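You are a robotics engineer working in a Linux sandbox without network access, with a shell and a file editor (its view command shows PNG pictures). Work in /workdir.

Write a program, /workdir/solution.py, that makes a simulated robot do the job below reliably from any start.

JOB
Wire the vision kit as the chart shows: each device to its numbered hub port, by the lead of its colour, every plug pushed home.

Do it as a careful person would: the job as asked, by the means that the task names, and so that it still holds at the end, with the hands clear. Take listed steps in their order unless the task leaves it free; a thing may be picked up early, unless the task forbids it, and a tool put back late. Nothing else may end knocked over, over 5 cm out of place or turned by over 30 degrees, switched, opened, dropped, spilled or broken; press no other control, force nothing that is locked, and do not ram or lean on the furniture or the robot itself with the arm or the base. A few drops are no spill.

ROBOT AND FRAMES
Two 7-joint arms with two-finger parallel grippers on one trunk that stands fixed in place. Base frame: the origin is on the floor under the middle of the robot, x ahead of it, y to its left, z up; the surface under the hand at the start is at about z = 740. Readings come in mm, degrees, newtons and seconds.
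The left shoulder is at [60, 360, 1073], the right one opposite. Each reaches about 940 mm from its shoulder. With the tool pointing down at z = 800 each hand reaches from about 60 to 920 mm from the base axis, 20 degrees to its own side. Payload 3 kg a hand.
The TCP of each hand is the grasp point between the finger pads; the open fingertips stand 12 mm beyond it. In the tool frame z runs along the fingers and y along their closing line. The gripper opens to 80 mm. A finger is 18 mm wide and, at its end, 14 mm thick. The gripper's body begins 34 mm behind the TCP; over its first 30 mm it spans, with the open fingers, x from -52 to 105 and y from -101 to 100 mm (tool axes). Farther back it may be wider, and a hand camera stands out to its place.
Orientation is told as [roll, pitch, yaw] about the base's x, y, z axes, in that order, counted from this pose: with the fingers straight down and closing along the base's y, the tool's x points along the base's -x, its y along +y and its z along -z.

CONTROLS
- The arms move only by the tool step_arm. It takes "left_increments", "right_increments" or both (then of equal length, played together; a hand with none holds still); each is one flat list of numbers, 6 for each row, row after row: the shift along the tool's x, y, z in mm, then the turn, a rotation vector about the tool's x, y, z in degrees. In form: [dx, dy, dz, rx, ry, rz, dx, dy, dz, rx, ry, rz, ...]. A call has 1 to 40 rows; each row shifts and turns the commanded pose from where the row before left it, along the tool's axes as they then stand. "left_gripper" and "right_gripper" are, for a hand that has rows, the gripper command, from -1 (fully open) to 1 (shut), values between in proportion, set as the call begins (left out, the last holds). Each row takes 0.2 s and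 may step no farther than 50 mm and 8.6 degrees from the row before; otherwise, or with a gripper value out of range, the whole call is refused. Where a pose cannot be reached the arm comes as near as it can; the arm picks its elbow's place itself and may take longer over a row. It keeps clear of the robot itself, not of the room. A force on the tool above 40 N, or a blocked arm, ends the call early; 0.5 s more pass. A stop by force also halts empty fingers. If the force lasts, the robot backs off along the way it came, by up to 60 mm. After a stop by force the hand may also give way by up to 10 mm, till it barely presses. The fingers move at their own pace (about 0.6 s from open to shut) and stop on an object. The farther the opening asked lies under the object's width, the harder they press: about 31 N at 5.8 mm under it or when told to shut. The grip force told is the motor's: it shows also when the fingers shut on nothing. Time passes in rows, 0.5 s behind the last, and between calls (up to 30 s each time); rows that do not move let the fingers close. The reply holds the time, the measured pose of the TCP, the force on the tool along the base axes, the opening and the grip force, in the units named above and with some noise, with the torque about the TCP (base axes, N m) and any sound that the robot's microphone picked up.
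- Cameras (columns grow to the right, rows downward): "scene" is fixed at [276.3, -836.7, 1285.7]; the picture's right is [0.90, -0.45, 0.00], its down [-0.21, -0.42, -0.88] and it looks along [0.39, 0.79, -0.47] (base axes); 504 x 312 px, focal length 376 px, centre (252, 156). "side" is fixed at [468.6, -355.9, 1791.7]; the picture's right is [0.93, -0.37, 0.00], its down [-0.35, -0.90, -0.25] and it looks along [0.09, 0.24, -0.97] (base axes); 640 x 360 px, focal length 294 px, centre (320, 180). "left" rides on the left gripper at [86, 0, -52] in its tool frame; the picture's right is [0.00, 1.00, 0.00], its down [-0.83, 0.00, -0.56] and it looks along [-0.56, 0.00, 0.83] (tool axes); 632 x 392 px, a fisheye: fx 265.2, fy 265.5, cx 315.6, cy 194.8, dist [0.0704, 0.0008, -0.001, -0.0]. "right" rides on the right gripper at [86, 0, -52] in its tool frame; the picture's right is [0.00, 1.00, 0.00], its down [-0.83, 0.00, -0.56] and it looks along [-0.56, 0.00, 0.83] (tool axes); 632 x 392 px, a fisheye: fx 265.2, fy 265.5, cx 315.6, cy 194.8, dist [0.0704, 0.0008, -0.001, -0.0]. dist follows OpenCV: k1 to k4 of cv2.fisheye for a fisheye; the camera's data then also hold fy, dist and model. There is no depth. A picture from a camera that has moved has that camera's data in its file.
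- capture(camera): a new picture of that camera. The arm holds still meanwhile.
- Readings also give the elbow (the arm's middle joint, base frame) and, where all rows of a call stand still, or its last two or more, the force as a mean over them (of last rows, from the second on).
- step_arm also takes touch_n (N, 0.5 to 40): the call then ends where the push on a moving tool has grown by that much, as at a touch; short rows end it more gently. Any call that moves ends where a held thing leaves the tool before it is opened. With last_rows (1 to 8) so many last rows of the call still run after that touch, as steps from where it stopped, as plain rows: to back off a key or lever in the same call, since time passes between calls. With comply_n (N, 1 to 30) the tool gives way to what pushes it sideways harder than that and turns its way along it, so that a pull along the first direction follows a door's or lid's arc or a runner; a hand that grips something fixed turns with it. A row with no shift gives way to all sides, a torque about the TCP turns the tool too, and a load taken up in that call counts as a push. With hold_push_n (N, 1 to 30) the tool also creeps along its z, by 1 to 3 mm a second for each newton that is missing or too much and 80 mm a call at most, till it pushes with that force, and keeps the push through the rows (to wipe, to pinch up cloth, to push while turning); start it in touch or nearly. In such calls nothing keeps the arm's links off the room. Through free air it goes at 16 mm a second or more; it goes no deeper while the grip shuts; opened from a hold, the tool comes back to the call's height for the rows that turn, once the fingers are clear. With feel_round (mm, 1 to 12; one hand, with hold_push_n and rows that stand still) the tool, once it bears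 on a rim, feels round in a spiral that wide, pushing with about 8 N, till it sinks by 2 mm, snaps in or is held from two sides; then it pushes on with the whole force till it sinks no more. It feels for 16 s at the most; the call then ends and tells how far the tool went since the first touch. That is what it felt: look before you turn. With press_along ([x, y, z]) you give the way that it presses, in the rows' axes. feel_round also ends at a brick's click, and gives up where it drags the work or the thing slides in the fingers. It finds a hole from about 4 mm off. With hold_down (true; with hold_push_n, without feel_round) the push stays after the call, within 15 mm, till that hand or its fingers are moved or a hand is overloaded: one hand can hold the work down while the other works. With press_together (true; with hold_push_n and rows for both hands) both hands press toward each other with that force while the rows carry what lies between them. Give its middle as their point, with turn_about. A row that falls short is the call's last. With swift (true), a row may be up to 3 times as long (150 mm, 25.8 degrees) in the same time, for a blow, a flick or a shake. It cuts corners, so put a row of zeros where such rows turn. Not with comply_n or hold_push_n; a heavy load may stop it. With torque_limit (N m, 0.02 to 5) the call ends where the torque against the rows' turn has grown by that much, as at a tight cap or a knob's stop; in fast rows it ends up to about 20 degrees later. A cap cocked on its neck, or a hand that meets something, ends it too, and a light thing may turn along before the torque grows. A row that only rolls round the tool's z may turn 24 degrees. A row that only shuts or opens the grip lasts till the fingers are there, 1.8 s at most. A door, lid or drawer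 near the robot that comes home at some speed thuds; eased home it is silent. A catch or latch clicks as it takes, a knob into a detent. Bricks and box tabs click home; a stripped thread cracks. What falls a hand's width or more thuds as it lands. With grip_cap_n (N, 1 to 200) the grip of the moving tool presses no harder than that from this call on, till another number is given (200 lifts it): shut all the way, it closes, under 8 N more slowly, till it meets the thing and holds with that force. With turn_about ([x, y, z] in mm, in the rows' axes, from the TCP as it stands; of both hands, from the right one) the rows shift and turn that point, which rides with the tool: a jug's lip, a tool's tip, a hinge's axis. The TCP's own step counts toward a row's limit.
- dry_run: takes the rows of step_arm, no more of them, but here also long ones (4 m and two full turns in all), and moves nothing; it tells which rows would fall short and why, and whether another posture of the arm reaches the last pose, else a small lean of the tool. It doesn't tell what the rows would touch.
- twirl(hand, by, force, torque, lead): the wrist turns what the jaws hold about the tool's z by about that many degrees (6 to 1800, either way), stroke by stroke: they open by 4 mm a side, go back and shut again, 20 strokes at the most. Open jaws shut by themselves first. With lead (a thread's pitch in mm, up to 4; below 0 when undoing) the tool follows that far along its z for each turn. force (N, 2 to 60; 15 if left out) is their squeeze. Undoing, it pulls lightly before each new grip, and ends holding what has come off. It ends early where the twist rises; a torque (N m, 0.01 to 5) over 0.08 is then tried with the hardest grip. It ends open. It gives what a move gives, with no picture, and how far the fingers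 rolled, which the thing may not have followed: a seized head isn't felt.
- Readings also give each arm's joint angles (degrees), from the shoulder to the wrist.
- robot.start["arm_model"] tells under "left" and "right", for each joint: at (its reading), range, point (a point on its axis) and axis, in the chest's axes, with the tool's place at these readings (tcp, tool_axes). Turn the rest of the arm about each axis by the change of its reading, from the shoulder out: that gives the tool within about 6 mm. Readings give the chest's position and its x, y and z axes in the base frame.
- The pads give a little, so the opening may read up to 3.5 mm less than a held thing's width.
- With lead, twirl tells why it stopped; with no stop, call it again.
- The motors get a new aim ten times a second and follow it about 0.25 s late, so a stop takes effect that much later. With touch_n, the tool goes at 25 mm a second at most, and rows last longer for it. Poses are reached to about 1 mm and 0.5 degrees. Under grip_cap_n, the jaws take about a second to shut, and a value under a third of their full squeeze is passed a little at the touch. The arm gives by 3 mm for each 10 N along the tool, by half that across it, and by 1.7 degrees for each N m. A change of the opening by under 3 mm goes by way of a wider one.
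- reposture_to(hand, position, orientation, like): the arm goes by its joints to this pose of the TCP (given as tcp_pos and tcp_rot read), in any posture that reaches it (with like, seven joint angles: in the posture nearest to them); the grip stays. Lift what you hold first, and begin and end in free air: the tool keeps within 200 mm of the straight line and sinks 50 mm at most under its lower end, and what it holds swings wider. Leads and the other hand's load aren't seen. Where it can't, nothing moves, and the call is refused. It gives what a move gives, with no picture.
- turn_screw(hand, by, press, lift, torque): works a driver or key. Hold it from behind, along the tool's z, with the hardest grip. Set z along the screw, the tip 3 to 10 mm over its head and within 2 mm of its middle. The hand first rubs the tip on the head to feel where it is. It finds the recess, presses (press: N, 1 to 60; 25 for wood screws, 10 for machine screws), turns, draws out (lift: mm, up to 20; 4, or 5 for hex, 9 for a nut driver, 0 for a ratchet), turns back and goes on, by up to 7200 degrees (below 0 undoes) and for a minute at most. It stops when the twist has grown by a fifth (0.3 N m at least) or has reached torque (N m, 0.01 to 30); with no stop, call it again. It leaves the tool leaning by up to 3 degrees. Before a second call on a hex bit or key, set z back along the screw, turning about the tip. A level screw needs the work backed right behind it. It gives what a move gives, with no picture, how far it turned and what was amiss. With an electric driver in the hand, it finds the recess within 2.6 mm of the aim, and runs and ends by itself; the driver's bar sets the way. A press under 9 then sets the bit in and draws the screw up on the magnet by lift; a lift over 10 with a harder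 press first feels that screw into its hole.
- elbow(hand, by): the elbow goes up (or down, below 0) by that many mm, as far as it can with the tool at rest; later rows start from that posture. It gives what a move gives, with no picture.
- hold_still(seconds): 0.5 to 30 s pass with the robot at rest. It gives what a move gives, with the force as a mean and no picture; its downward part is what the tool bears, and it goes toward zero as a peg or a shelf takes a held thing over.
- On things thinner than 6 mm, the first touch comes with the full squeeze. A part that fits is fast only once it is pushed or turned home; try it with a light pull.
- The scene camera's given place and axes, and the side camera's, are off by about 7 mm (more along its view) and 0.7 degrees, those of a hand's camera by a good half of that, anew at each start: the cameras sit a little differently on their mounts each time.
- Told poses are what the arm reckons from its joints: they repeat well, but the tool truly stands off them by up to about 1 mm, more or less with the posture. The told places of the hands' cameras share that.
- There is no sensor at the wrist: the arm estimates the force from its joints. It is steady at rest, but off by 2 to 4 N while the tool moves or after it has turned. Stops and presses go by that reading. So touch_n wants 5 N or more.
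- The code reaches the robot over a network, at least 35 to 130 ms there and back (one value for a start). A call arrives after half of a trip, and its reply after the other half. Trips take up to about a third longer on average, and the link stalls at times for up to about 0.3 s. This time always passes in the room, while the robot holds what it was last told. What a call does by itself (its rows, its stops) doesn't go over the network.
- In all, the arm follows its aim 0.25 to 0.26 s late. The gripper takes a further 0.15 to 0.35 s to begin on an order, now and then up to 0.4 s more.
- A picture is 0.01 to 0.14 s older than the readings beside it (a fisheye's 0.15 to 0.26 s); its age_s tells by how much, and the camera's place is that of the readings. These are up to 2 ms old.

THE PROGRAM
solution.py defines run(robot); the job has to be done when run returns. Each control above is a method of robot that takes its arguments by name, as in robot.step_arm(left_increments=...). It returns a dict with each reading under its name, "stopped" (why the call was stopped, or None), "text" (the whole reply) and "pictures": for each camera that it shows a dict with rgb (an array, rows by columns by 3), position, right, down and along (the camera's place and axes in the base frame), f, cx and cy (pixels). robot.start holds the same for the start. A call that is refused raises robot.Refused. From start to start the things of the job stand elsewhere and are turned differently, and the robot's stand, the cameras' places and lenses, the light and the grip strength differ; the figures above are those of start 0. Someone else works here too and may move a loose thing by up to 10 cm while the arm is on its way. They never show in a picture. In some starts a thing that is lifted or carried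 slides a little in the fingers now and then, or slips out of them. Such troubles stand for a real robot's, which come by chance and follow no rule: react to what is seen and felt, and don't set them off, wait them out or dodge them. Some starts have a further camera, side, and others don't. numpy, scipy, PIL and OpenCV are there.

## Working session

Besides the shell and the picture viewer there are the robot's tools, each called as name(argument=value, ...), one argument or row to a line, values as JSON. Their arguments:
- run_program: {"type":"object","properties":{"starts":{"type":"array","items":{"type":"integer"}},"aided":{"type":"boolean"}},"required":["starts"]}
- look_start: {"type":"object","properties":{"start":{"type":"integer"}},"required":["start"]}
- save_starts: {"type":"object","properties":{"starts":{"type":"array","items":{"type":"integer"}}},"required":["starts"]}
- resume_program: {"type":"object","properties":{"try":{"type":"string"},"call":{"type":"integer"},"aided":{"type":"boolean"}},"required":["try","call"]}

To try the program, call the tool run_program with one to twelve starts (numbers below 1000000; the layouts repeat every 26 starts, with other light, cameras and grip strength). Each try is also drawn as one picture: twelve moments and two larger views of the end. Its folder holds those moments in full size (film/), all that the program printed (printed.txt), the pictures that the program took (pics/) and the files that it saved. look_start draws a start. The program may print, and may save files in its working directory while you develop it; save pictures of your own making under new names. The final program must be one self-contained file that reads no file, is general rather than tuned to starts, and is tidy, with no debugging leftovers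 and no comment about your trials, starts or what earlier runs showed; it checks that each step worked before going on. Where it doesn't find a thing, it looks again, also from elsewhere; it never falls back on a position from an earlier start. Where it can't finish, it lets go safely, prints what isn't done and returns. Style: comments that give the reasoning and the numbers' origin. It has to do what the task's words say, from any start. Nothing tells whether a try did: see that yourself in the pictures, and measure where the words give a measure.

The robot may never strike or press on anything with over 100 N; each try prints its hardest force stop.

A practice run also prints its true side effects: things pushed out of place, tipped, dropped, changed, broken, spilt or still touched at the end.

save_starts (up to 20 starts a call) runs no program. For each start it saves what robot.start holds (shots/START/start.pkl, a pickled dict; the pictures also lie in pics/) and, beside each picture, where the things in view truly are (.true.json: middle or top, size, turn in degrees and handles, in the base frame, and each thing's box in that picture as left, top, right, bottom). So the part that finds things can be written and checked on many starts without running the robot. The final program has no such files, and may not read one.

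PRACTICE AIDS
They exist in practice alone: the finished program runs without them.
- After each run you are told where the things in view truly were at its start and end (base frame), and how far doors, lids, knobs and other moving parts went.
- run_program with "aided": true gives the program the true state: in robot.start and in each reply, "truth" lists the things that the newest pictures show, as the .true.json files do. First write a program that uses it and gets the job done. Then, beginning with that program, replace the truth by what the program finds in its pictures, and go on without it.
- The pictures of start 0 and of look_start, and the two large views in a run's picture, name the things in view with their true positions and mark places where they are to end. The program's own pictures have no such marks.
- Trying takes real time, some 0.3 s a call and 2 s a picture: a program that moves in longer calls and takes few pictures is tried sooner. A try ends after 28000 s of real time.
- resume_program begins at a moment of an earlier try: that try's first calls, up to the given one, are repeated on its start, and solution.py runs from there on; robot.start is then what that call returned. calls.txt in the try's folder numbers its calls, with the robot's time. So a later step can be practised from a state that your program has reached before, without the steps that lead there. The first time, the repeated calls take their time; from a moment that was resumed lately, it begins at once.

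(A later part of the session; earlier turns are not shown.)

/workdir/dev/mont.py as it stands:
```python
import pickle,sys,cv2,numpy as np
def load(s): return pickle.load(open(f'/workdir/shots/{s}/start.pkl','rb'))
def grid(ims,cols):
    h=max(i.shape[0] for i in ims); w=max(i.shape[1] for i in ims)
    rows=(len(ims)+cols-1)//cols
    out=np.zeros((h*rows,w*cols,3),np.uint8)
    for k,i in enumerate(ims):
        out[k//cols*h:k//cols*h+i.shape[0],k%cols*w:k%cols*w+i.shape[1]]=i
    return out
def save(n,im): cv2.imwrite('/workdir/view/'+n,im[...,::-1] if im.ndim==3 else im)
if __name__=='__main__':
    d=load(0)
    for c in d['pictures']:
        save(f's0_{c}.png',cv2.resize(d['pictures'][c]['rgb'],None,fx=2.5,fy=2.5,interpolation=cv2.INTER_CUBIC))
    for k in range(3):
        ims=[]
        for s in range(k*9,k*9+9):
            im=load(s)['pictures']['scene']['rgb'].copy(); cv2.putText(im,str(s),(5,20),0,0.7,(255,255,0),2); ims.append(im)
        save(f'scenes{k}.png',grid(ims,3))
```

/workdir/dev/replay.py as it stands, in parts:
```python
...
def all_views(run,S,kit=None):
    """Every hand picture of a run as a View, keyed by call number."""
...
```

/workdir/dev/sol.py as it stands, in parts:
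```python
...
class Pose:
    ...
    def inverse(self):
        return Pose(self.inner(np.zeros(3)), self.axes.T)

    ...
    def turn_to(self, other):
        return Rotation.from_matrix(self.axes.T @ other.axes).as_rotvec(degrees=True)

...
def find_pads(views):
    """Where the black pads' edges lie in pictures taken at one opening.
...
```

run_program(
  starts=[0,3,4,6,10,11,12,16,17,20,21,22],
  aided=true,
)

```text
start 0: the program ran to its end; ended at 74 s after 65 calls; force stops 0; side effects: none; picture: runs/010_start0/film.png
truly, at the start (base frame, mm): yellow lead middle [609.0, -1.0, 743.0]; yellow plug middle [715.0, 50.0, 746.0], turned -76.0 degrees; yellow plug middle [727.0, 3.0, 746.0], turned -76.0 degrees; red lead middle [511.0, 226.0, 740.0]; red plug middle [617.0, 277.0, 746.0], turned -76.0 degrees; red plug middle [629.0, 231.0, 746.0], turned -76.0 degrees; white lead middle [628.0, -172.0, 743.0]; white plug middle [712.0, -89.0, 746.0], turned -57.0 degrees; white plug middle [738.0, -129.0, 746.0], turned -57.0 degrees; green lead middle [689.0, 25.0, 748.0]; green plug middle [734.0, 132.0, 746.0], turned -33.0 degrees; green plug middle [774.0, 106.0, 746.0], turned -33.0 degrees; purple lead middle [629.0, -439.0, 744.0]; purple plug middle [734.0, -383.0, 747.0], turned -75.0 degrees; purple plug middle [747.0, -430.0, 746.0], turned -72.0 degrees; blue lead middle [674.0, -377.0, 743.0]
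truly, at the end (base frame, mm): yellow lead middle [609.0, -1.0, 743.0]; yellow plug middle [715.0, 50.0, 746.0], turned -76.0 degrees; yellow plug middle [727.0, 3.0, 746.0], turned -76.0 degrees; red lead middle [511.0, 226.0, 740.0]; red plug middle [617.0, 277.0, 746.0], turned -76.0 degrees; red plug middle [629.0, 231.0, 746.0], turned -76.0 degrees; white lead middle [628.0, -172.0, 743.0]; white plug middle [712.0, -89.0, 746.0], turned -57.0 degrees; white plug middle [738.0, -129.0, 746.0], turned -57.0 degrees; green lead middle [689.0, 25.0, 748.0]; green plug middle [734.0, 132.0, 746.0], turned -33.0 degrees; green plug middle [774.0, 106.0, 746.0], turned -33.0 degrees; purple lead middle [629.0, -439.0, 744.0]; purple plug middle [734.0, -383.0, 747.0], turned -75.0 degrees; purple plug middle [747.0, -430.0, 746.0], turned -72.0 degrees; blue lead middle [674.0, -377.0, 743.0]
340.3 170. ]
[41 47s] calibrated right 26 [ -0.7   1.2 -10.1  -0.    0.3  -0. ] [787.7 -99.9 740.7] [ 0.1 -0.   0.1] 0.08 0.95
[41 47s] False
[49 56s] [22.5 36.  -7.1 90.9  5.5 53.3 13.3]
[50 57s] [18.2 35.8 -1.9 90.9  1.7 53.2 15.5] [-60.1 -59.6 170.3]
[56 64s] [ 5.1 31.1 -3.9 99.1  3.  49.9 -0.3]
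[57 65s] [ 2.7 31.  -1.2 99.1  1.1 49.9  0.8] [ -59.7 -240.2  169.9]
[65 74s] real 100.55 cpu 5.68

start 3: the program ran to its end; ended at 69 s after 65 calls; force stops 0; side effects: none; picture: runs/010_start3/film.png
truly, at the start (base frame, mm): yellow lead middle [623.0, 96.0, 743.0]; yellow plug middle [707.0, 179.0, 746.0], turned -57.0 degrees; yellow plug middle [733.0, 138.0, 746.0], turned -57.0 degrees; red lead middle [844.0, 341.0, 746.0]; red plug middle [814.0, 459.0, 747.0], turned -11.0 degrees; red plug middle [861.0, 449.0, 746.0], turned -11.0 degrees; white lead middle [596.0, -49.0, 743.0]; white plug middle [681.0, 33.0, 746.0], turned -58.0 degrees; white plug middle [707.0, -7.0, 746.0], turned -58.0 degrees; green lead middle [645.0, 237.0, 743.0]; green plug middle [751.0, 290.0, 746.0], turned -75.0 degrees; green plug middle [763.0, 244.0, 746.0], turned -75.0 degrees; purple lead middle [685.0, -312.0, 743.0]; purple plug middle [732.0, -203.0, 746.0], turned -35.0 degrees; purple plug middle [771.0, -231.0, 746.0], turned -35.0 degrees; blue lead middle [634.0, -194.0, 743.0]
truly, at the end (base frame, mm): yellow lead middle [623.0, 96.0, 743.0]; yellow plug middle [707.0, 179.0, 746.0], turned -57.0 degrees; yellow plug middle [733.0, 138.0, 746.0], turned -57.0 degrees; red lead middle [844.0, 341.0, 746.0]; red plug middle [814.0, 459.0, 747.0], turned -11.0 degrees; red plug middle [861.0, 449.0, 746.0], turned -11.0 degrees; white lead middle [596.0, -49.0, 743.0]; white plug middle [681.0, 33.0, 746.0], turned -58.0 degrees; white plug middle [707.0, -7.0, 746.0], turned -58.0 degrees; green lead middle [645.0, 237.0, 743.0]; green plug middle [751.0, 290.0, 746.0], turned -75.0 degrees; green plug middle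 [763.0, 244.0, 746.0], turned -75.0 degrees; purple lead middle [685.0, -312.0, 743.0]; purple plug middle [732.0, -203.0, 746.0], turned -35.0 degrees; purple plug middle [771.0, -231.0, 746.0], turned -35.0 degrees; blue lead middle [634.0, -194.0, 743.0]
.8 340.3 169.8]
[41 44s] calibrated right 25 [ -6.8   5.  -13.    0.7   0.5   0.2] [787.9  51.  741. ] [0.1 0.  0.4] 0.34 1.16
[41 44s] False
[49 53s] [28.9 47.4 -1.8 70.9  2.  61.7 26.1]
[50 54s] [28.9 47.3 -1.8 70.9  2.  61.6 26.1] [-60.7 -60.2 169.7]
[56 59s] [16.9 34.9 -3.1 92.6  2.4 52.8 12.5]
[57 60s] [15.5 34.8 -1.5 92.6  1.1 52.8 13.3] [ -60.  -240.3  169.5]
[65 69s] real 105.81 cpu 5.08

start 4: the program ran to its end; ended at 72 s after 65 calls; force stops 0; side effects: none; picture: runs/010_start4/film.png
truly, at the start (base frame, mm): yellow lead middle [624.0, -43.0, 743.0]; yellow plug middle [687.0, 56.0, 746.0], turned -45.0 degrees; yellow plug middle [722.0, 22.0, 746.0], turned -45.0 degrees; red lead middle [709.0, 179.0, 743.0]; red plug middle [733.0, 295.0, 746.0], turned -23.0 degrees; red plug middle [777.0, 275.0, 746.0], turned -23.0 degrees; white lead middle [630.0, -153.0, 743.0]; white plug middle [688.0, -51.0, 746.0], turned -42.0 degrees; white plug middle [724.0, -83.0, 746.0], turned -42.0 degrees; green lead middle [646.0, 134.0, 744.0]; green plug middle [759.0, 162.0, 747.0], turned -88.0 degrees; green plug middle [764.0, 115.0, 747.0], turned -89.0 degrees; purple lead middle [644.0, -284.0, 744.0]; purple plug middle [759.0, -252.0, 747.0], turned -86.0 degrees; purple plug middle [759.0, -301.0, 746.0], turned -85.0 degrees; blue lead middle [664.0, -257.0, 744.0]
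truly, at the end (base frame, mm): yellow lead middle [624.0, -43.0, 743.0]; yellow plug middle [687.0, 56.0, 746.0], turned -45.0 degrees; yellow plug middle [722.0, 22.0, 746.0], turned -45.0 degrees; red lead middle [709.0, 179.0, 743.0]; red plug middle [733.0, 295.0, 746.0], turned -23.0 degrees; red plug middle [777.0, 275.0, 746.0], turned -23.0 degrees; white lead middle [630.0, -153.0, 743.0]; white plug middle [688.0, -51.0, 746.0], turned -42.0 degrees; white plug middle [724.0, -83.0, 746.0], turned -42.0 degrees; green lead middle [646.0, 134.0, 744.0]; green plug middle [759.0, 162.0, 747.0], turned -88.0 degrees; green plug middle [764.0, 115.0, 747.0], turned -89.0 degrees; purple lead middle [644.0, -284.0, 744.0]; purple plug middle [759.0, -252.0, 747.0], turned -86.0 degrees; purple plug middle [759.0, -301.0, 746.0], turned -85.0 degrees; blue lead middle [664.0, -257.0, 744.0]
-60.3 340.6 170.1]
[41 45s] calibrated right 25 [-1.2  1.2 -4.3  0.2 -0.  -0.2] [785.7 -50.  740. ] [ 0.2 -0.   0. ] 0.12 1.32
[41 45s] False
[49 55s] [23.7 38.5 -4.  86.7  3.5 55.  18.5]
[50 56s] [23.7 38.4 -4.  86.7  3.5 55.  18.5] [-60.  -59.7 170.1]
[56 62s] [10.8 31.4 -5.6 98.7  4.3 50.1  3.2]
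[57 63s] [ 6.  31.3  0.  98.7  0.4 50.   5.6] [ -59.8 -239.3  170.2]
[65 72s] real 105.78 cpu 5.39

start 6: the program ran to its end; ended at 69 s after 65 calls; force stops 0; side effects: none; picture: runs/010_start6/film.png
truly, at the start (base frame, mm): yellow lead middle [593.0, -36.0, 744.0]; yellow plug middle [672.0, 55.0, 746.0], turned -53.0 degrees; yellow plug middle [701.0, 10.0, 747.0], turned -54.0 degrees; red lead middle [482.0, 238.0, 733.0]; red plug middle [593.0, 275.0, 746.0], turned -83.0 degrees; red plug middle [598.0, 227.0, 747.0], turned -83.0 degrees; white lead middle [617.0, -107.0, 743.0]; white plug middle [719.0, -46.0, 747.0], turned -68.0 degrees; white plug middle [733.0, -91.0, 746.0], turned -71.0 degrees; green lead middle [691.0, 8.0, 743.0]; green plug middle [725.0, 121.0, 746.0], turned -28.0 degrees; green plug middle [767.0, 98.0, 746.0], turned -28.0 degrees; purple lead middle [590.0, -321.0, 743.0]; purple plug middle [700.0, -279.0, 747.0], turned -78.0 degrees; purple plug middle [708.0, -326.0, 746.0], turned -78.0 degrees; blue lead middle [648.0, -267.0, 744.0]
truly, at the end (base frame, mm): yellow lead middle [593.0, -36.0, 744.0]; yellow plug middle [672.0, 55.0, 746.0], turned -53.0 degrees; yellow plug middle [701.0, 10.0, 747.0], turned -54.0 degrees; red lead middle [482.0, 238.0, 733.0]; red plug middle [593.0, 275.0, 746.0], turned -83.0 degrees; red plug middle [598.0, 227.0, 747.0], turned -83.0 degrees; white lead middle [617.0, -107.0, 743.0]; white plug middle [719.0, -46.0, 747.0], turned -68.0 degrees; white plug middle [733.0, -91.0, 746.0], turned -71.0 degrees; green lead middle [691.0, 8.0, 743.0]; green plug middle [725.0, 121.0, 746.0], turned -28.0 degrees; green plug middle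 [767.0, 98.0, 746.0], turned -28.0 degrees; purple lead middle [590.0, -321.0, 743.0]; purple plug middle [700.0, -279.0, 747.0], turned -78.0 degrees; purple plug middle [708.0, -326.0, 746.0], turned -78.0 degrees; blue lead middle [648.0, -267.0, 744.0]
[-59.8 340.4 169.8]
[41 43s] calibrated right 25 [ 3.1  5.   1.3 -0.2 -0.1 -0.4] [789.  -49.6 741.1] [-0.  -0.   0.2] 0.15 0.86
[41 43s] False
[49 52s] [21.7 39.1 -1.6 85.2  1.4 55.9 19.7]
[50 53s] [21.7 39.  -1.6 85.2  1.4 55.8 19.7] [-59.9 -59.9 170.4]
[56 58s] [ 8.9 31.9 -3.4 97.4  2.5 50.9  4.5]
[57 60s] [ 6.9 31.8 -1.  97.5  0.8 50.8  5.5] [ -59.9 -239.7  170.2]
[65 69s] real 95.72 cpu 4.82

start 10: the program ran to its end; ended at 70 s after 65 calls; force stops 0; side effects: none; picture: runs/010_start10/film.png
truly, at the start (base frame, mm): yellow lead middle [620.0, -40.0, 743.0]; yellow plug middle [687.0, 57.0, 746.0], turned -47.0 degrees; yellow plug middle [720.0, 22.0, 746.0], turned -47.0 degrees; red lead middle [551.0, 222.0, 743.0]; red plug middle [643.0, 296.0, 746.0], turned -63.0 degrees; red plug middle [665.0, 253.0, 746.0], turned -63.0 degrees; white lead middle [629.0, -153.0, 743.0]; white plug middle [689.0, -51.0, 746.0], turned -42.0 degrees; white plug middle [725.0, -83.0, 746.0], turned -42.0 degrees; green lead middle [489.0, 64.0, 736.0]; green plug middle [601.0, 99.0, 747.0], turned -84.0 degrees; green plug middle [606.0, 52.0, 746.0], turned -84.0 degrees; purple lead middle [654.0, -423.0, 743.0]; purple plug middle [709.0, -318.0, 746.0], turned -40.0 degrees; purple plug middle [746.0, -349.0, 746.0], turned -40.0 degrees; blue lead middle [675.0, -324.0, 743.0]
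truly, at the end (base frame, mm): yellow lead middle [620.0, -40.0, 743.0]; yellow plug middle [687.0, 57.0, 746.0], turned -47.0 degrees; yellow plug middle [720.0, 22.0, 746.0], turned -47.0 degrees; red lead middle [551.0, 222.0, 743.0]; red plug middle [643.0, 296.0, 746.0], turned -63.0 degrees; red plug middle [665.0, 253.0, 746.0], turned -63.0 degrees; white lead middle [629.0, -153.0, 743.0]; white plug middle [689.0, -51.0, 746.0], turned -42.0 degrees; white plug middle [725.0, -83.0, 746.0], turned -42.0 degrees; green lead middle [489.0, 64.0, 736.0]; green plug middle [601.0, 99.0, 747.0], turned -84.0 degrees; green plug middle [606.0, 52.0, 746.0], turned -84.0 degrees; purple lead middle [654.0, -423.0, 743.0]; purple plug middle [709.0, -318.0, 746.0], turned -40.0 degrees; purple plug middle [746.0, -349.0, 746.0], turned -40.0 degrees; blue lead middle [675.0, -324.0, 743.0]
[-60.  340.5 169.8]
[41 43s] calibrated right 24 [-0.5  0.7 -0.1  0.5 -0.  -0.1] [787.7 -49.5 739.5] [ 0.  -0.   0.1] 0.12 0.92
[41 43s] False
[49 52s] [23.7 38.9 -3.9 86.   3.  55.2 18.6]
[50 54s] [23.7 38.9 -3.9 86.   3.  55.2 18.7] [-60.5 -59.5 169.6]
[56 60s] [10.9 31.6 -5.5 98.3  3.8 50.2  3.5]
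[57 61s] [ 7.1 31.5 -1.2 98.4  0.8 50.1  5.3] [ -60.7 -239.9  170.2]
[65 70s] real 94.01 cpu 4.24

start 11: the program ran to its end; ended at 69 s after 65 calls; force stops 0; side effects: none; picture: runs/010_start11/film.png
truly, at the start (base frame, mm): yellow lead middle [618.0, -45.0, 744.0]; yellow plug middle [709.0, 31.0, 746.0], turned -63.0 degrees; yellow plug middle [731.0, -12.0, 746.0], turned -63.0 degrees; red lead middle [618.0, 172.0, 743.0]; red plug middle [668.0, 279.0, 746.0], turned -37.0 degrees; red plug middle [707.0, 250.0, 746.0], turned -37.0 degrees; white lead middle [662.0, -229.0, 743.0]; white plug middle [678.0, -113.0, 746.0], turned -20.0 degrees; white plug middle [723.0, -129.0, 746.0], turned -20.0 degrees; green lead middle [549.0, -56.0, 743.0]; green plug middle [576.0, 60.0, 746.0], turned -25.0 degrees; green plug middle [619.0, 39.0, 747.0], turned -24.0 degrees; purple lead middle [591.0, -451.0, 743.0]; purple plug middle [667.0, -361.0, 746.0], turned -52.0 degrees; purple plug middle [696.0, -399.0, 746.0], turned -52.0 degrees; blue lead middle [667.0, -333.0, 743.0]
truly, at the end (base frame, mm): yellow lead middle [618.0, -45.0, 744.0]; yellow plug middle [709.0, 31.0, 746.0], turned -63.0 degrees; yellow plug middle [731.0, -12.0, 746.0], turned -63.0 degrees; red lead middle [618.0, 172.0, 743.0]; red plug middle [668.0, 279.0, 746.0], turned -37.0 degrees; red plug middle [707.0, 250.0, 746.0], turned -37.0 degrees; white lead middle [662.0, -229.0, 743.0]; white plug middle [678.0, -113.0, 746.0], turned -20.0 degrees; white plug middle [723.0, -129.0, 746.0], turned -20.0 degrees; green lead middle [549.0, -56.0, 743.0]; green plug middle [576.0, 60.0, 746.0], turned -25.0 degrees; green plug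 middle [619.0, 39.0, 747.0], turned -24.0 degrees; purple lead middle [591.0, -451.0, 743.0]; purple plug middle [667.0, -361.0, 746.0], turned -52.0 degrees; purple plug middle [696.0, -399.0, 746.0], turned -52.0 degrees; blue lead middle [667.0, -333.0, 743.0]
0.3 340.  169.9]
[41 42s] calibrated right 24 [-1.1  0.5 -2.4  1.   0.1  0.2] [ 787.  -100.5  738.5] [-0.2  0.  -0.1] 0.21 1.24
[41 42s] False
[49 51s] [21.4 36.  -5.6 91.2  3.9 52.9 14.7]
[50 52s] [21.4 36.  -5.6 91.3  3.9 52.9 14.7] [-60.3 -59.7 169.6]
[56 58s] [ 8.3 30.9 -7.3 99.8  4.7 49.6 -0.9]
[57 59s] [ 3.5 30.7 -1.9 99.8  1.  49.4  1.3] [ -60.7 -239.5  170.4]
[65 68s] real 96.99 cpu 4.75

start 12: the program ran to its end; ended at 71 s after 65 calls; force stops 0; side effects: none; picture: runs/010_start12/film.png
truly, at the start (base frame, mm): yellow lead middle [640.0, -143.0, 743.0]; yellow plug middle [689.0, -50.0, 746.0], turned -20.0 degrees; yellow plug middle [734.0, -67.0, 746.0], turned -20.0 degrees; red lead middle [636.0, 235.0, 743.0]; red plug middle [744.0, 284.0, 746.0], turned -77.0 degrees; red plug middle [755.0, 237.0, 746.0], turned -77.0 degrees; white lead middle [609.0, -232.0, 743.0]; white plug middle [696.0, -152.0, 746.0], turned -59.0 degrees; white plug middle [721.0, -193.0, 746.0], turned -59.0 degrees; green lead middle [685.0, -21.0, 743.0]; green plug middle [732.0, 70.0, 746.0], turned -16.0 degrees; green plug middle [778.0, 57.0, 746.0], turned -16.0 degrees; purple lead middle [671.0, -545.0, 743.0]; purple plug middle [724.0, -440.0, 746.0], turned -39.0 degrees; purple plug middle [761.0, -470.0, 746.0], turned -39.0 degrees; blue lead middle [640.0, -410.0, 743.0]
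truly, at the end (base frame, mm): yellow lead middle [640.0, -143.0, 743.0]; yellow plug middle [689.0, -50.0, 746.0], turned -20.0 degrees; yellow plug middle [734.0, -67.0, 746.0], turned -20.0 degrees; red lead middle [636.0, 235.0, 743.0]; red plug middle [744.0, 284.0, 746.0], turned -77.0 degrees; red plug middle [755.0, 237.0, 746.0], turned -77.0 degrees; white lead middle [609.0, -232.0, 743.0]; white plug middle [696.0, -152.0, 746.0], turned -59.0 degrees; white plug middle [721.0, -193.0, 746.0], turned -59.0 degrees; green lead middle [685.0, -21.0, 743.0]; green plug middle [732.0, 70.0, 746.0], turned -16.0 degrees; green plug middle [778.0, 57.0, 746.0], turned -16.0 degrees; purple lead middle [671.0, -545.0, 743.0]; purple plug middle [724.0, -440.0, 746.0], turned -39.0 degrees; purple plug middle [761.0, -470.0, 746.0], turned -39.0 degrees; blue lead middle [640.0, -410.0, 743.0]
0.2 339.8 170.5]
[41 44s] calibrated right 25 [-2.9 -4.7  1.1 -0.8 -0.  -0. ] [ 788.2 -150.4  739. ] [-0.   0.  -0.2] 0.13 0.86
[41 44s] False
[49 53s] [18.5 34.1 -6.8 94.5  4.7 51.8 10.2]
[50 54s] [15.8 33.9 -3.5 94.5  2.3 51.7 11.6] [-60.1 -59.3 170. ]
[56 60s] [ 2.4 31.2 -5.6 99.2  3.6 49.8 -4.5]
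[57 62s] [-1.  31.  -1.7 99.2  1.  49.8 -2.9] [ -60.5 -239.9  170. ]
[65 71s] real 99.01 cpu 5.21

start 16: the program ran to its end; ended at 73 s after 65 calls; force stops 0; side effects: none; picture: runs/010_start16/film.png
truly, at the start (base frame, mm): yellow lead middle [627.0, 69.0, 743.0]; yellow plug middle [701.0, 161.0, 746.0], turned -51.0 degrees; yellow plug middle [732.0, 124.0, 746.0], turned -51.0 degrees; red lead middle [659.0, 301.0, 743.0]; red plug middle [737.0, 362.0, 746.0], turned -38.0 degrees; red plug middle [775.0, 332.0, 746.0], turned -38.0 degrees; white lead middle [649.0, -63.0, 743.0]; white plug middle [717.0, 33.0, 746.0], turned -47.0 degrees; white plug middle [750.0, -2.0, 746.0], turned -47.0 degrees; green lead middle [628.0, 191.0, 743.0]; green plug middle [691.0, 291.0, 746.0], turned -44.0 degrees; green plug middle [726.0, 257.0, 746.0], turned -44.0 degrees; purple lead middle [658.0, -334.0, 743.0]; purple plug middle [726.0, -237.0, 746.0], turned -47.0 degrees; purple plug middle [759.0, -272.0, 746.0], turned -47.0 degrees; blue lead middle [650.0, -150.0, 743.0]
truly, at the end (base frame, mm): yellow lead middle [627.0, 69.0, 743.0]; yellow plug middle [701.0, 161.0, 746.0], turned -51.0 degrees; yellow plug middle [732.0, 124.0, 746.0], turned -51.0 degrees; red lead middle [659.0, 301.0, 743.0]; red plug middle [737.0, 362.0, 746.0], turned -38.0 degrees; red plug middle [775.0, 332.0, 746.0], turned -38.0 degrees; white lead middle [649.0, -63.0, 743.0]; white plug middle [717.0, 33.0, 746.0], turned -47.0 degrees; white plug middle [750.0, -2.0, 746.0], turned -47.0 degrees; green lead middle [628.0, 191.0, 743.0]; green plug middle [691.0, 291.0, 746.0], turned -44.0 degrees; green plug middle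 [726.0, 257.0, 746.0], turned -44.0 degrees; purple lead middle [658.0, -334.0, 743.0]; purple plug middle [726.0, -237.0, 746.0], turned -47.0 degrees; purple plug middle [759.0, -272.0, 746.0], turned -47.0 degrees; blue lead middle [650.0, -150.0, 743.0]
[-60.2 339.9 170.2]
[41 46s] calibrated right 24 [-2.2  0.1 -0.   0.2  0.4 -0.3] [788.6  50.1 739.9] [ 0.  -0.   0.1] 0.13 0.7
[41 46s] False
[49 56s] [29.5 47.4 -2.8 71.1  2.4 61.4 26.6]
[50 57s] [29.5 47.3 -2.8 71.1  2.4 61.4 26.6] [-60.8 -60.6 169.6]
[56 63s] [17.6 34.8 -3.9 92.9  2.9 52.2 12.7]
[57 64s] [15.6 34.7 -1.6 93.   1.3 52.2 13.6] [ -59.5 -239.5  170.1]
[65 73s] real 106.74 cpu 4.52

start 17: the program ran to its end; ended at 69 s after 65 calls; force stops 0; side effects: none; picture: runs/010_start17/film.png
truly, at the start (base frame, mm): yellow lead middle [641.0, 16.0, 743.0]; yellow plug middle [726.0, 99.0, 746.0], turned -58.0 degrees; yellow plug middle [751.0, 58.0, 746.0], turned -58.0 degrees; red lead middle [521.0, 165.0, 737.0]; red plug middle [602.0, 237.0, 746.0], turned -46.0 degrees; red plug middle [635.0, 202.0, 746.0], turned -47.0 degrees; white lead middle [653.0, -181.0, 743.0]; white plug middle [678.0, -66.0, 746.0], turned -24.0 degrees; white plug middle [722.0, -85.0, 746.0], turned -24.0 degrees; green lead middle [471.0, 99.0, 729.0]; green plug middle [578.0, 143.0, 747.0], turned -80.0 degrees; green plug middle [587.0, 96.0, 747.0], turned -80.0 degrees; purple lead middle [643.0, -416.0, 743.0]; purple plug middle [732.0, -339.0, 746.0], turned -61.0 degrees; purple plug middle [756.0, -381.0, 746.0], turned -61.0 degrees; blue lead middle [688.0, -307.0, 743.0]
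truly, at the end (base frame, mm): yellow lead middle [641.0, 16.0, 743.0]; yellow plug middle [726.0, 99.0, 746.0], turned -58.0 degrees; yellow plug middle [751.0, 58.0, 746.0], turned -58.0 degrees; red lead middle [521.0, 165.0, 737.0]; red plug middle [602.0, 237.0, 746.0], turned -46.0 degrees; red plug middle [635.0, 202.0, 746.0], turned -47.0 degrees; white lead middle [653.0, -181.0, 743.0]; white plug middle [678.0, -66.0, 746.0], turned -24.0 degrees; white plug middle [722.0, -85.0, 746.0], turned -24.0 degrees; green lead middle [471.0, 99.0, 729.0]; green plug middle [578.0, 143.0, 747.0], turned -80.0 degrees; green plug middle [587.0, 96.0, 747.0], turned -80.0 degrees; purple lead middle [643.0, -416.0, 743.0]; purple plug middle [732.0, -339.0, 746.0], turned -61.0 degrees; purple plug middle [756.0, -381.0, 746.0], turned -61.0 degrees; blue lead middle [688.0, -307.0, 743.0]
[-59.9 340.4 169.6]
[41 43s] calibrated right 25 [-0.5  2.4 -1.6 -0.2  0.3  0.1] [788.4 -50.2 740.2] [ 0.1 -0.  -0. ] 0.16 0.68
[41 43s] True
[49 52s] [23.3 38.9 -3.7 85.8  3.2 55.4 18.7]
[50 53s] [23.3 38.9 -3.7 85.8  3.2 55.3 18.6] [-59.9 -60.2 169.6]
[56 59s] [10.5 31.7 -5.3 98.1  4.  50.4  3.5]
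[57 60s] [ 7.3 31.7 -1.6 98.1  1.4 50.3  5.1] [ -60.3 -239.8  169.6]
[65 69s] real 104.75 cpu 5.85

start 20: the program ran to its end; ended at 68 s after 65 calls; force stops 0; side effects: none; picture: runs/010_start20/film.png
truly, at the start (base frame, mm): yellow lead middle [673.0, -33.0, 743.0]; yellow plug middle [706.0, 80.0, 746.0], turned -28.0 degrees; yellow plug middle [748.0, 58.0, 746.0], turned -28.0 degrees; red lead middle [735.0, 301.0, 758.0]; red plug middle [811.0, 383.0, 746.0], turned -58.0 degrees; red plug middle [837.0, 342.0, 747.0], turned -58.0 degrees; white lead middle [630.0, -135.0, 744.0]; white plug middle [712.0, -51.0, 747.0], turned -56.0 degrees; white plug middle [740.0, -91.0, 746.0], turned -56.0 degrees; green lead middle [670.0, 83.0, 743.0]; green plug middle [713.0, 190.0, 746.0], turned -29.0 degrees; green plug middle [755.0, 167.0, 746.0], turned -29.0 degrees; purple lead middle [651.0, -362.0, 744.0]; purple plug middle [760.0, -316.0, 747.0], turned -75.0 degrees; purple plug middle [767.0, -357.0, 746.0], turned -76.0 degrees; blue lead middle [663.0, -315.0, 744.0]
truly, at the end (base frame, mm): yellow lead middle [673.0, -33.0, 743.0]; yellow plug middle [706.0, 80.0, 746.0], turned -28.0 degrees; yellow plug middle [748.0, 58.0, 746.0], turned -28.0 degrees; red lead middle [735.0, 301.0, 758.0]; red plug middle [811.0, 383.0, 746.0], turned -58.0 degrees; red plug middle [837.0, 342.0, 747.0], turned -58.0 degrees; white lead middle [630.0, -135.0, 744.0]; white plug middle [712.0, -51.0, 747.0], turned -56.0 degrees; white plug middle [740.0, -91.0, 746.0], turned -56.0 degrees; green lead middle [670.0, 83.0, 743.0]; green plug middle [713.0, 190.0, 746.0], turned -29.0 degrees; green plug middle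 [755.0, 167.0, 746.0], turned -29.0 degrees; purple lead middle [651.0, -362.0, 744.0]; purple plug middle [760.0, -316.0, 747.0], turned -75.0 degrees; purple plug middle [767.0, -357.0, 746.0], turned -76.0 degrees; blue lead middle [663.0, -315.0, 744.0]
 [-60.  340.5 169.6]
[41 43s] calibrated right 23 [-0.5 -4.2  4.5 -0.2 -0.2 -0.4] [787.8 -50.2 740.3] [ 0.1 -0.   0.1] 0.07 0.65
[41 43s] True
[49 52s] [22.1 38.7 -2.  85.9  1.5 55.3 19.6]
[50 52s] [22.1 38.7 -2.  86.   1.5 55.2 19.6] [-60.  -59.7 169.9]
[56 58s] [ 9.3 31.6 -3.7 98.3  2.5 50.2  4.3]
[57 59s] [ 6.6 31.5 -0.6 98.3  0.3 50.1  5.7] [ -60.4 -238.8  170.2]
[65 68s] real 94.52 cpu 4.45

start 21: the program ran to its end; ended at 70 s after 65 calls; force stops 0; side effects: none; picture: runs/010_start21/film.png
truly, at the start (base frame, mm): yellow lead middle [627.0, -40.0, 743.0]; yellow plug middle [698.0, 55.0, 746.0], turned -47.0 degrees; yellow plug middle [729.0, 17.0, 746.0], turned -49.0 degrees; red lead middle [634.0, 263.0, 743.0]; red plug middle [747.0, 299.0, 746.0], turned -84.0 degrees; red plug middle [752.0, 252.0, 746.0], turned -84.0 degrees; white lead middle [634.0, -171.0, 757.0]; white plug middle [704.0, -79.0, 747.0], turned -129.0 degrees; white plug middle [724.0, -103.0, 746.0], turned 6.0 degrees; green lead middle [600.0, 101.0, 743.0]; green plug middle [682.0, 186.0, 746.0], turned -56.0 degrees; green plug middle [709.0, 146.0, 746.0], turned -56.0 degrees; purple lead middle [669.0, -422.0, 743.0]; purple plug middle [676.0, -304.0, 746.0], turned -15.0 degrees; purple plug middle [723.0, -316.0, 746.0], turned -15.0 degrees; blue lead middle [665.0, -279.0, 743.0]
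truly, at the end (base frame, mm): yellow lead middle [627.0, -40.0, 743.0]; yellow plug middle [698.0, 55.0, 746.0], turned -47.0 degrees; yellow plug middle [729.0, 17.0, 746.0], turned -49.0 degrees; red lead middle [634.0, 263.0, 743.0]; red plug middle [747.0, 299.0, 746.0], turned -84.0 degrees; red plug middle [752.0, 252.0, 746.0], turned -84.0 degrees; white lead middle [634.0, -171.0, 757.0]; white plug middle [704.0, -79.0, 747.0], turned -129.0 degrees; white plug middle [724.0, -103.0, 746.0], turned 6.0 degrees; green lead middle [600.0, 101.0, 743.0]; green plug middle [682.0, 186.0, 746.0], turned -56.0 degrees; green plug middle [709.0, 146.0, 746.0], turned -56.0 degrees; purple lead middle [669.0, -422.0, 743.0]; purple plug middle [676.0, -304.0, 746.0], turned -15.0 degrees; purple plug middle [723.0, -316.0, 746.0], turned -15.0 degrees; blue lead middle [665.0, -279.0, 743.0]
.1 340.9 170. ]
[41 43s] calibrated right 26 [ -4.4  -2.9 -10.5  -0.2   0.1   0.3] [787.7 -50.7 740.4] [0.  0.  0.1] 0.13 1.02
[41 43s] False
[49 52s] [22.4 38.8 -2.4 86.   1.9 55.2 19.3]
[50 53s] [22.4 38.8 -2.4 86.   1.9 55.2 19.3] [-60.1 -59.4 169.7]
[56 59s] [ 9.5 31.6 -4.1 98.2  2.9 50.3  4.1]
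[57 60s] [ 5.8 31.5  0.1 98.2  0.  50.2  5.9] [ -60.1 -239.5  170. ]
[65 70s] real 106.38 cpu 5.09

start 22: the program ran to its end; ended at 72 s after 65 calls; force stops 0; side effects: none; picture: runs/010_start22/film.png
truly, at the start (base frame, mm): yellow lead middle [661.0, 79.0, 744.0]; yellow plug middle [699.0, 174.0, 746.0], turned -12.0 degrees; yellow plug middle [746.0, 165.0, 746.0], turned -12.0 degrees; red lead middle [693.0, 303.0, 743.0]; red plug middle [730.0, 404.0, 746.0], turned -14.0 degrees; red plug middle [776.0, 393.0, 746.0], turned -14.0 degrees; white lead middle [619.0, -15.0, 743.0]; white plug middle [719.0, 49.0, 746.0], turned -69.0 degrees; white plug middle [736.0, 4.0, 746.0], turned -69.0 degrees; green lead middle [679.0, 141.0, 743.0]; green plug middle [693.0, 258.0, 746.0], turned -18.0 degrees; green plug middle [738.0, 243.0, 746.0], turned -18.0 degrees; purple lead middle [650.0, -253.0, 743.0]; purple plug middle [752.0, -194.0, 746.0], turned -72.0 degrees; purple plug middle [767.0, -240.0, 747.0], turned -72.0 degrees; blue lead middle [606.0, -111.0, 743.0]
truly, at the end (base frame, mm): yellow lead middle [661.0, 79.0, 744.0]; yellow plug middle [699.0, 174.0, 746.0], turned -12.0 degrees; yellow plug middle [746.0, 165.0, 746.0], turned -12.0 degrees; red lead middle [693.0, 303.0, 743.0]; red plug middle [730.0, 404.0, 746.0], turned -14.0 degrees; red plug middle [776.0, 393.0, 746.0], turned -14.0 degrees; white lead middle [619.0, -15.0, 743.0]; white plug middle [719.0, 49.0, 746.0], turned -69.0 degrees; white plug middle [736.0, 4.0, 746.0], turned -69.0 degrees; green lead middle [679.0, 141.0, 743.0]; green plug middle [693.0, 258.0, 746.0], turned -18.0 degrees; green plug middle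 [738.0, 243.0, 746.0], turned -18.0 degrees; purple lead middle [650.0, -253.0, 743.0]; purple plug middle [752.0, -194.0, 746.0], turned -72.0 degrees; purple plug middle [767.0, -240.0, 747.0], turned -72.0 degrees; blue lead middle [606.0, -111.0, 743.0]
-59.9 340.8 169. ]
[41 45s] calibrated right 25 [-5.  -1.3  2.1  0.2  0.4 -0.2] [788.1  50.1 741. ] [ 0.2 -0.   0. ] 0.27 0.97
[41 45s] False
[49 54s] [27.5 47.2  0.1 71.   0.2 61.7 27.4]
[50 55s] [27.5 47.2  0.  71.1  0.2 61.6 27.4] [-60.5 -60.  170.3]
[56 61s] [16.7 34.5 -3.  93.3  2.4 52.2 12.7]
[57 62s] [16.7 34.5 -3.  93.3  2.4 52.2 12.7] [ -60.5 -239.6  170.1]
[65 72s] real 112.73 cpu 5.21
```

```bash
cd /workdir/dev && cat > t_pad.py <<'E'
import sol as S
from sol import *
from replay import *
from mont import *
ims=[]
for s in (0,4,21):
    r,hands,V=all_views(f'010_start{s}',S)
    for n in ('left',):
        vs=[v for v in V.values() if v.hand.name==n]
        pts,px,nm=find_pads(vs[:4])
        im=np.max([v.rgb for v in vs[:4]],0)
        for im2,draw in ((im,1),(vs[4].rgb,0)):
          for x0 in (165,395):
            c=cv2.resize((255*(im2[245:330,x0:x0+75]/255.)**0.6).astype(np.uint8),None,fx=6,fy=6,interpolation=cv2.INTER_CUBIC)
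            if draw:
              for p,q in zip(px,nm):
                a=(p-[x0,245]+.5)*6-.5
                cv2.circle(c,tuple(a.astype(int)),2,(255,0,0),-1); cv2.line(c,tuple(a.astype(int)),tuple((a+10*q).astype(int)),(255,255,0))
            ims.append(c)
save('a.png',grid(ims,4))
E
python3 t_pad.py
```

```text
(no output)
```

View /workdir/view/a.png

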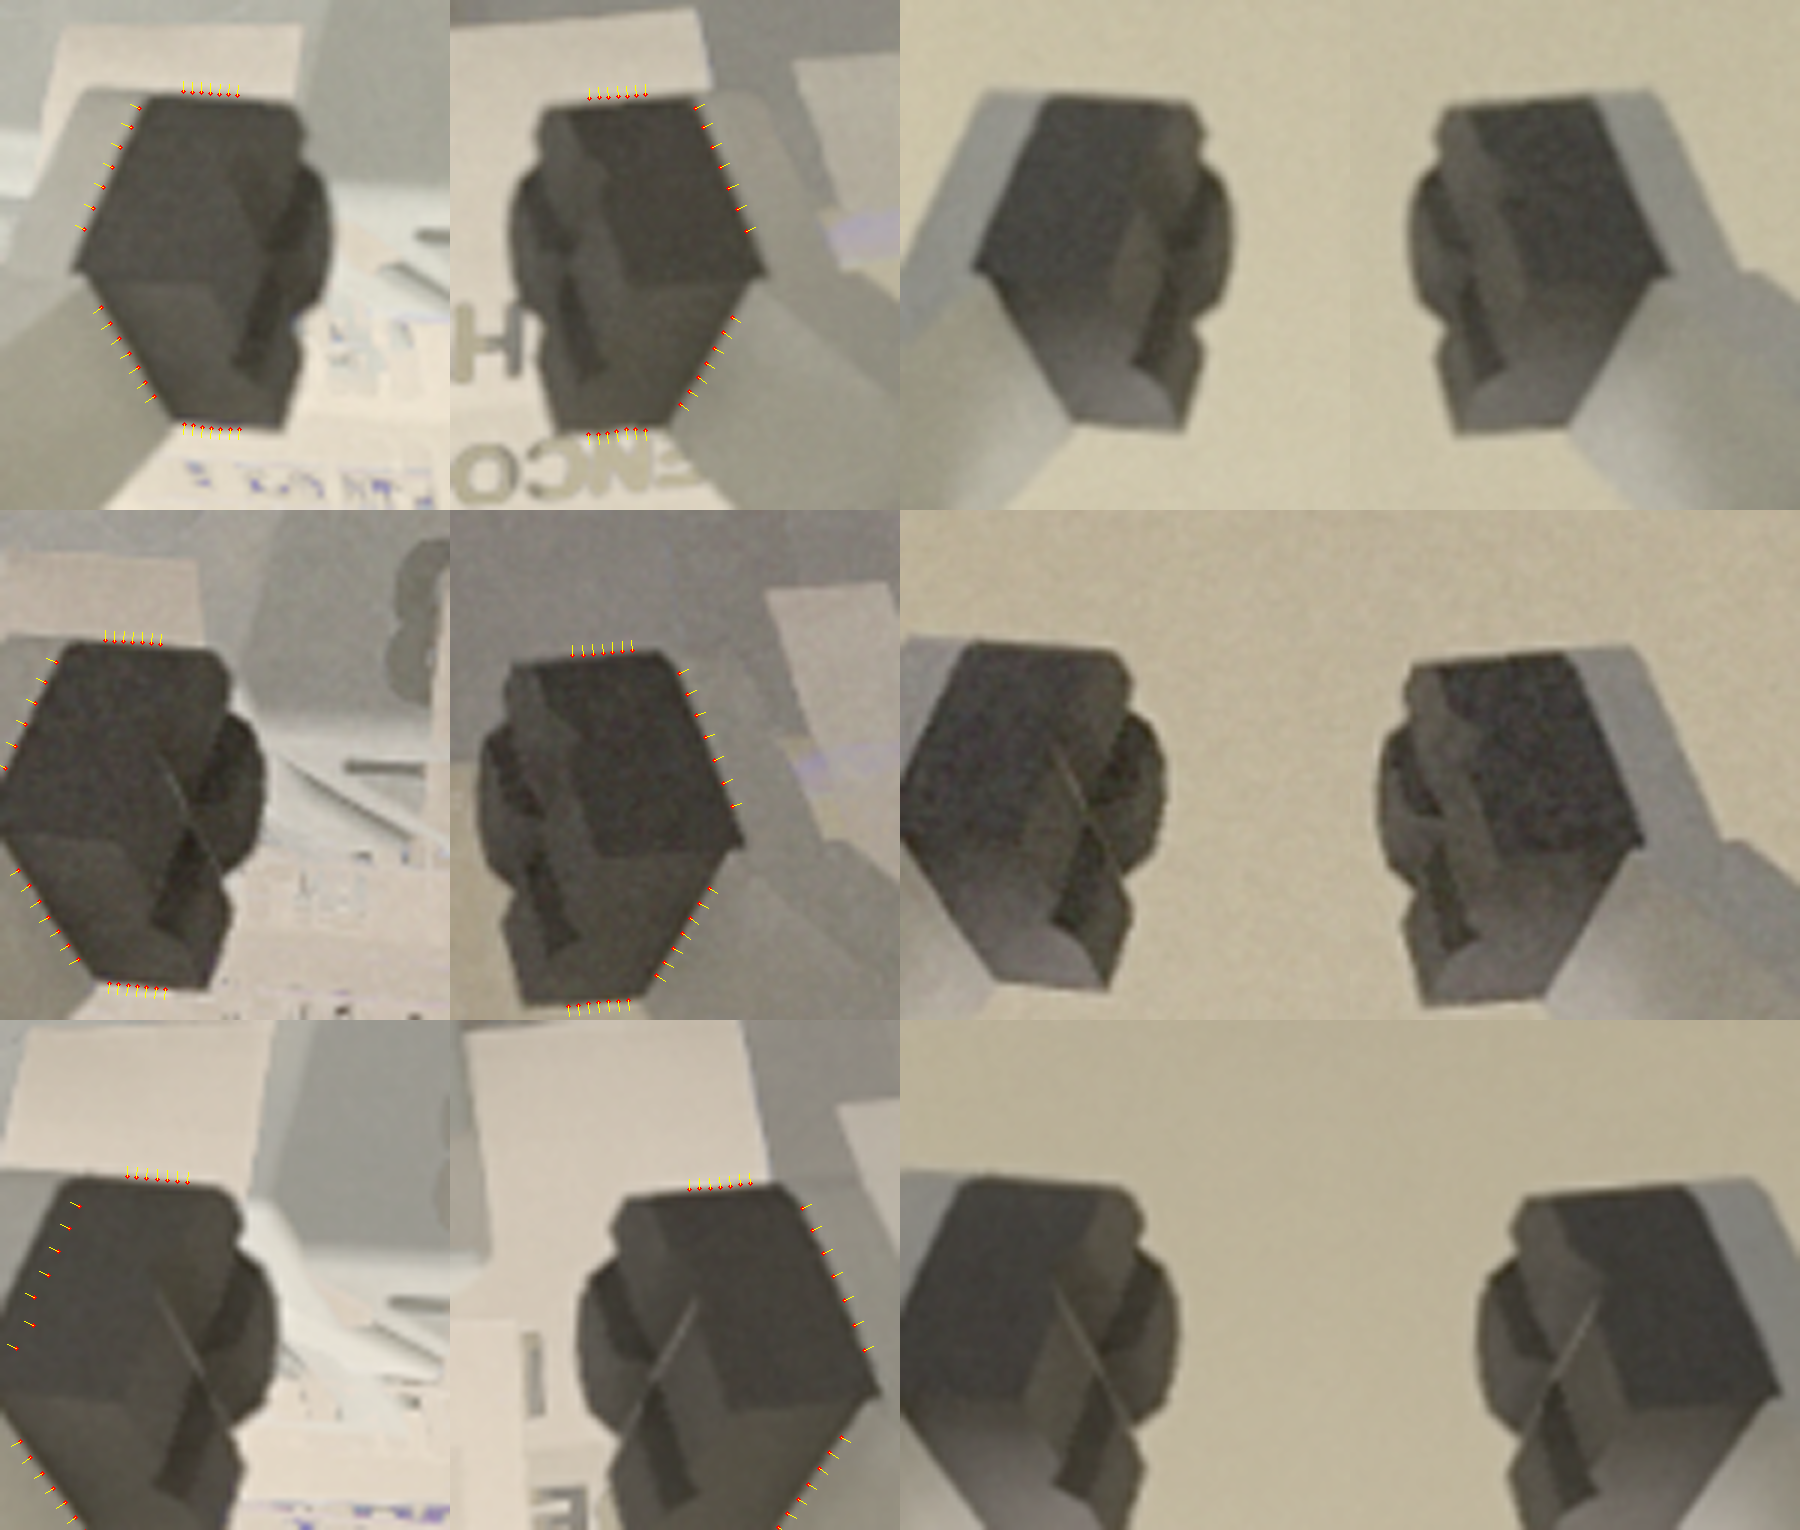

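```bash
cd /workdir/dev && cat > t_noise.py <<'E'
import sol as S
from sol import *
from replay import *
np.set_printoptions(precision=2)
for s in (0,4,21):
    r,hands,V=all_views(f'010_start{s}',S)
    for n in ('left','right'):
        vs=[v for v in V.values() if v.hand.name==n]
        M=[v.told_tool.inverse()@v.told_camera for v in vs]
        A=np.array([[*m.at,*M[0].turn_to(m)] for m in M])
        p=r.start['pictures'][n]
        print(s,n,A.mean(0),A.std(0),np.array([v.opening for v in vs]).round(1)[[0,1,2,3,4,-2,-1]],p['f'],p['cx'],p['cy'])
print(r.rec[2][2]['pictures'], r.rec[1][2].keys())
E
python3 t_noise.py
```

```text
0 left [ 87.05   0.5  -52.34  -0.02  -0.03  -0.03] [0.24 0.17 0.31 0.02 0.02 0.02] [80.1 80.1 80.1 80.1 80.1 40.  10. ] 265.2 315.6 194.8
0 right [ 87.07  -0.22 -51.96  -0.02  -0.03  -0.03] [0.15 0.15 0.26 0.03 0.03 0.03] [80.1 80.1 80.1 80.1 80.1 40.  10. ] 265.2 315.6 194.8
4 left [ 87.08  -0.28 -52.3    0.01   0.05  -0.01] [0.15 0.12 0.19 0.04 0.03 0.02] [80.  80.  80.  80.  80.  40.1 10.1] 265.2 315.6 194.8
4 right [ 86.49  -0.53 -51.79  -0.05  -0.03  -0.03] [0.16 0.2  0.17 0.03 0.03 0.03] [80.  80.  80.  80.  80.  40.1 10.1] 265.2 315.6 194.8
21 left [ 85.77   0.09 -52.1   -0.01   0.04  -0.02] [0.1  0.15 0.2  0.03 0.05 0.03] [80.  80.  80.  80.  80.  40.   9.9] 265.2 315.6 194.8
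21 right [ 86.25   0.43 -51.84   0.02  -0.02   0.03] [0.15 0.14 0.21 0.03 0.04 0.03] [80.  80.  80.  80.  80.  40.   9.9] 265.2 315.6 194.8
{'left': {'position': array([587.5, 151.4, 926.5]), 'right': array([ 0.02,  1.  , -0.  ]), 'down': array([ 0.72, -0.01,  0.7 ]), 'along': array([ 0.7 , -0.01, -0.72]), 'f': 265.2, 'cx': 315.6, 'cy': 194.8, 'fy': 265.5, 'dist': array([ 0.07,  0.  , -0.  , -0.  ]), 'model': 'fisheye', 'age_s': 0.193, 'file': '/workdir/runs/010_start21/pics/004_left.png'}} dict_keys(['stopped', 'time_s', 'left_tcp_pos', 'left_tcp_rot', 'left_force', 'left_mean force', 'left_ft_torque', 'left_gripper_width', 'left_finger_force', 'left_joint angles', 'left_elbow', 'right_tcp_pos', 'right_tcp_rot', 'right_force', 'right_mean force', 'right_ft_torque', 'right_gripper_width', 'right_finger_force', 'right_joint angles', 'right_elbow', "left joints allow a turn about the tool's z of", 'chest position', 'chest axes', 'truth', 'pictures'])
```

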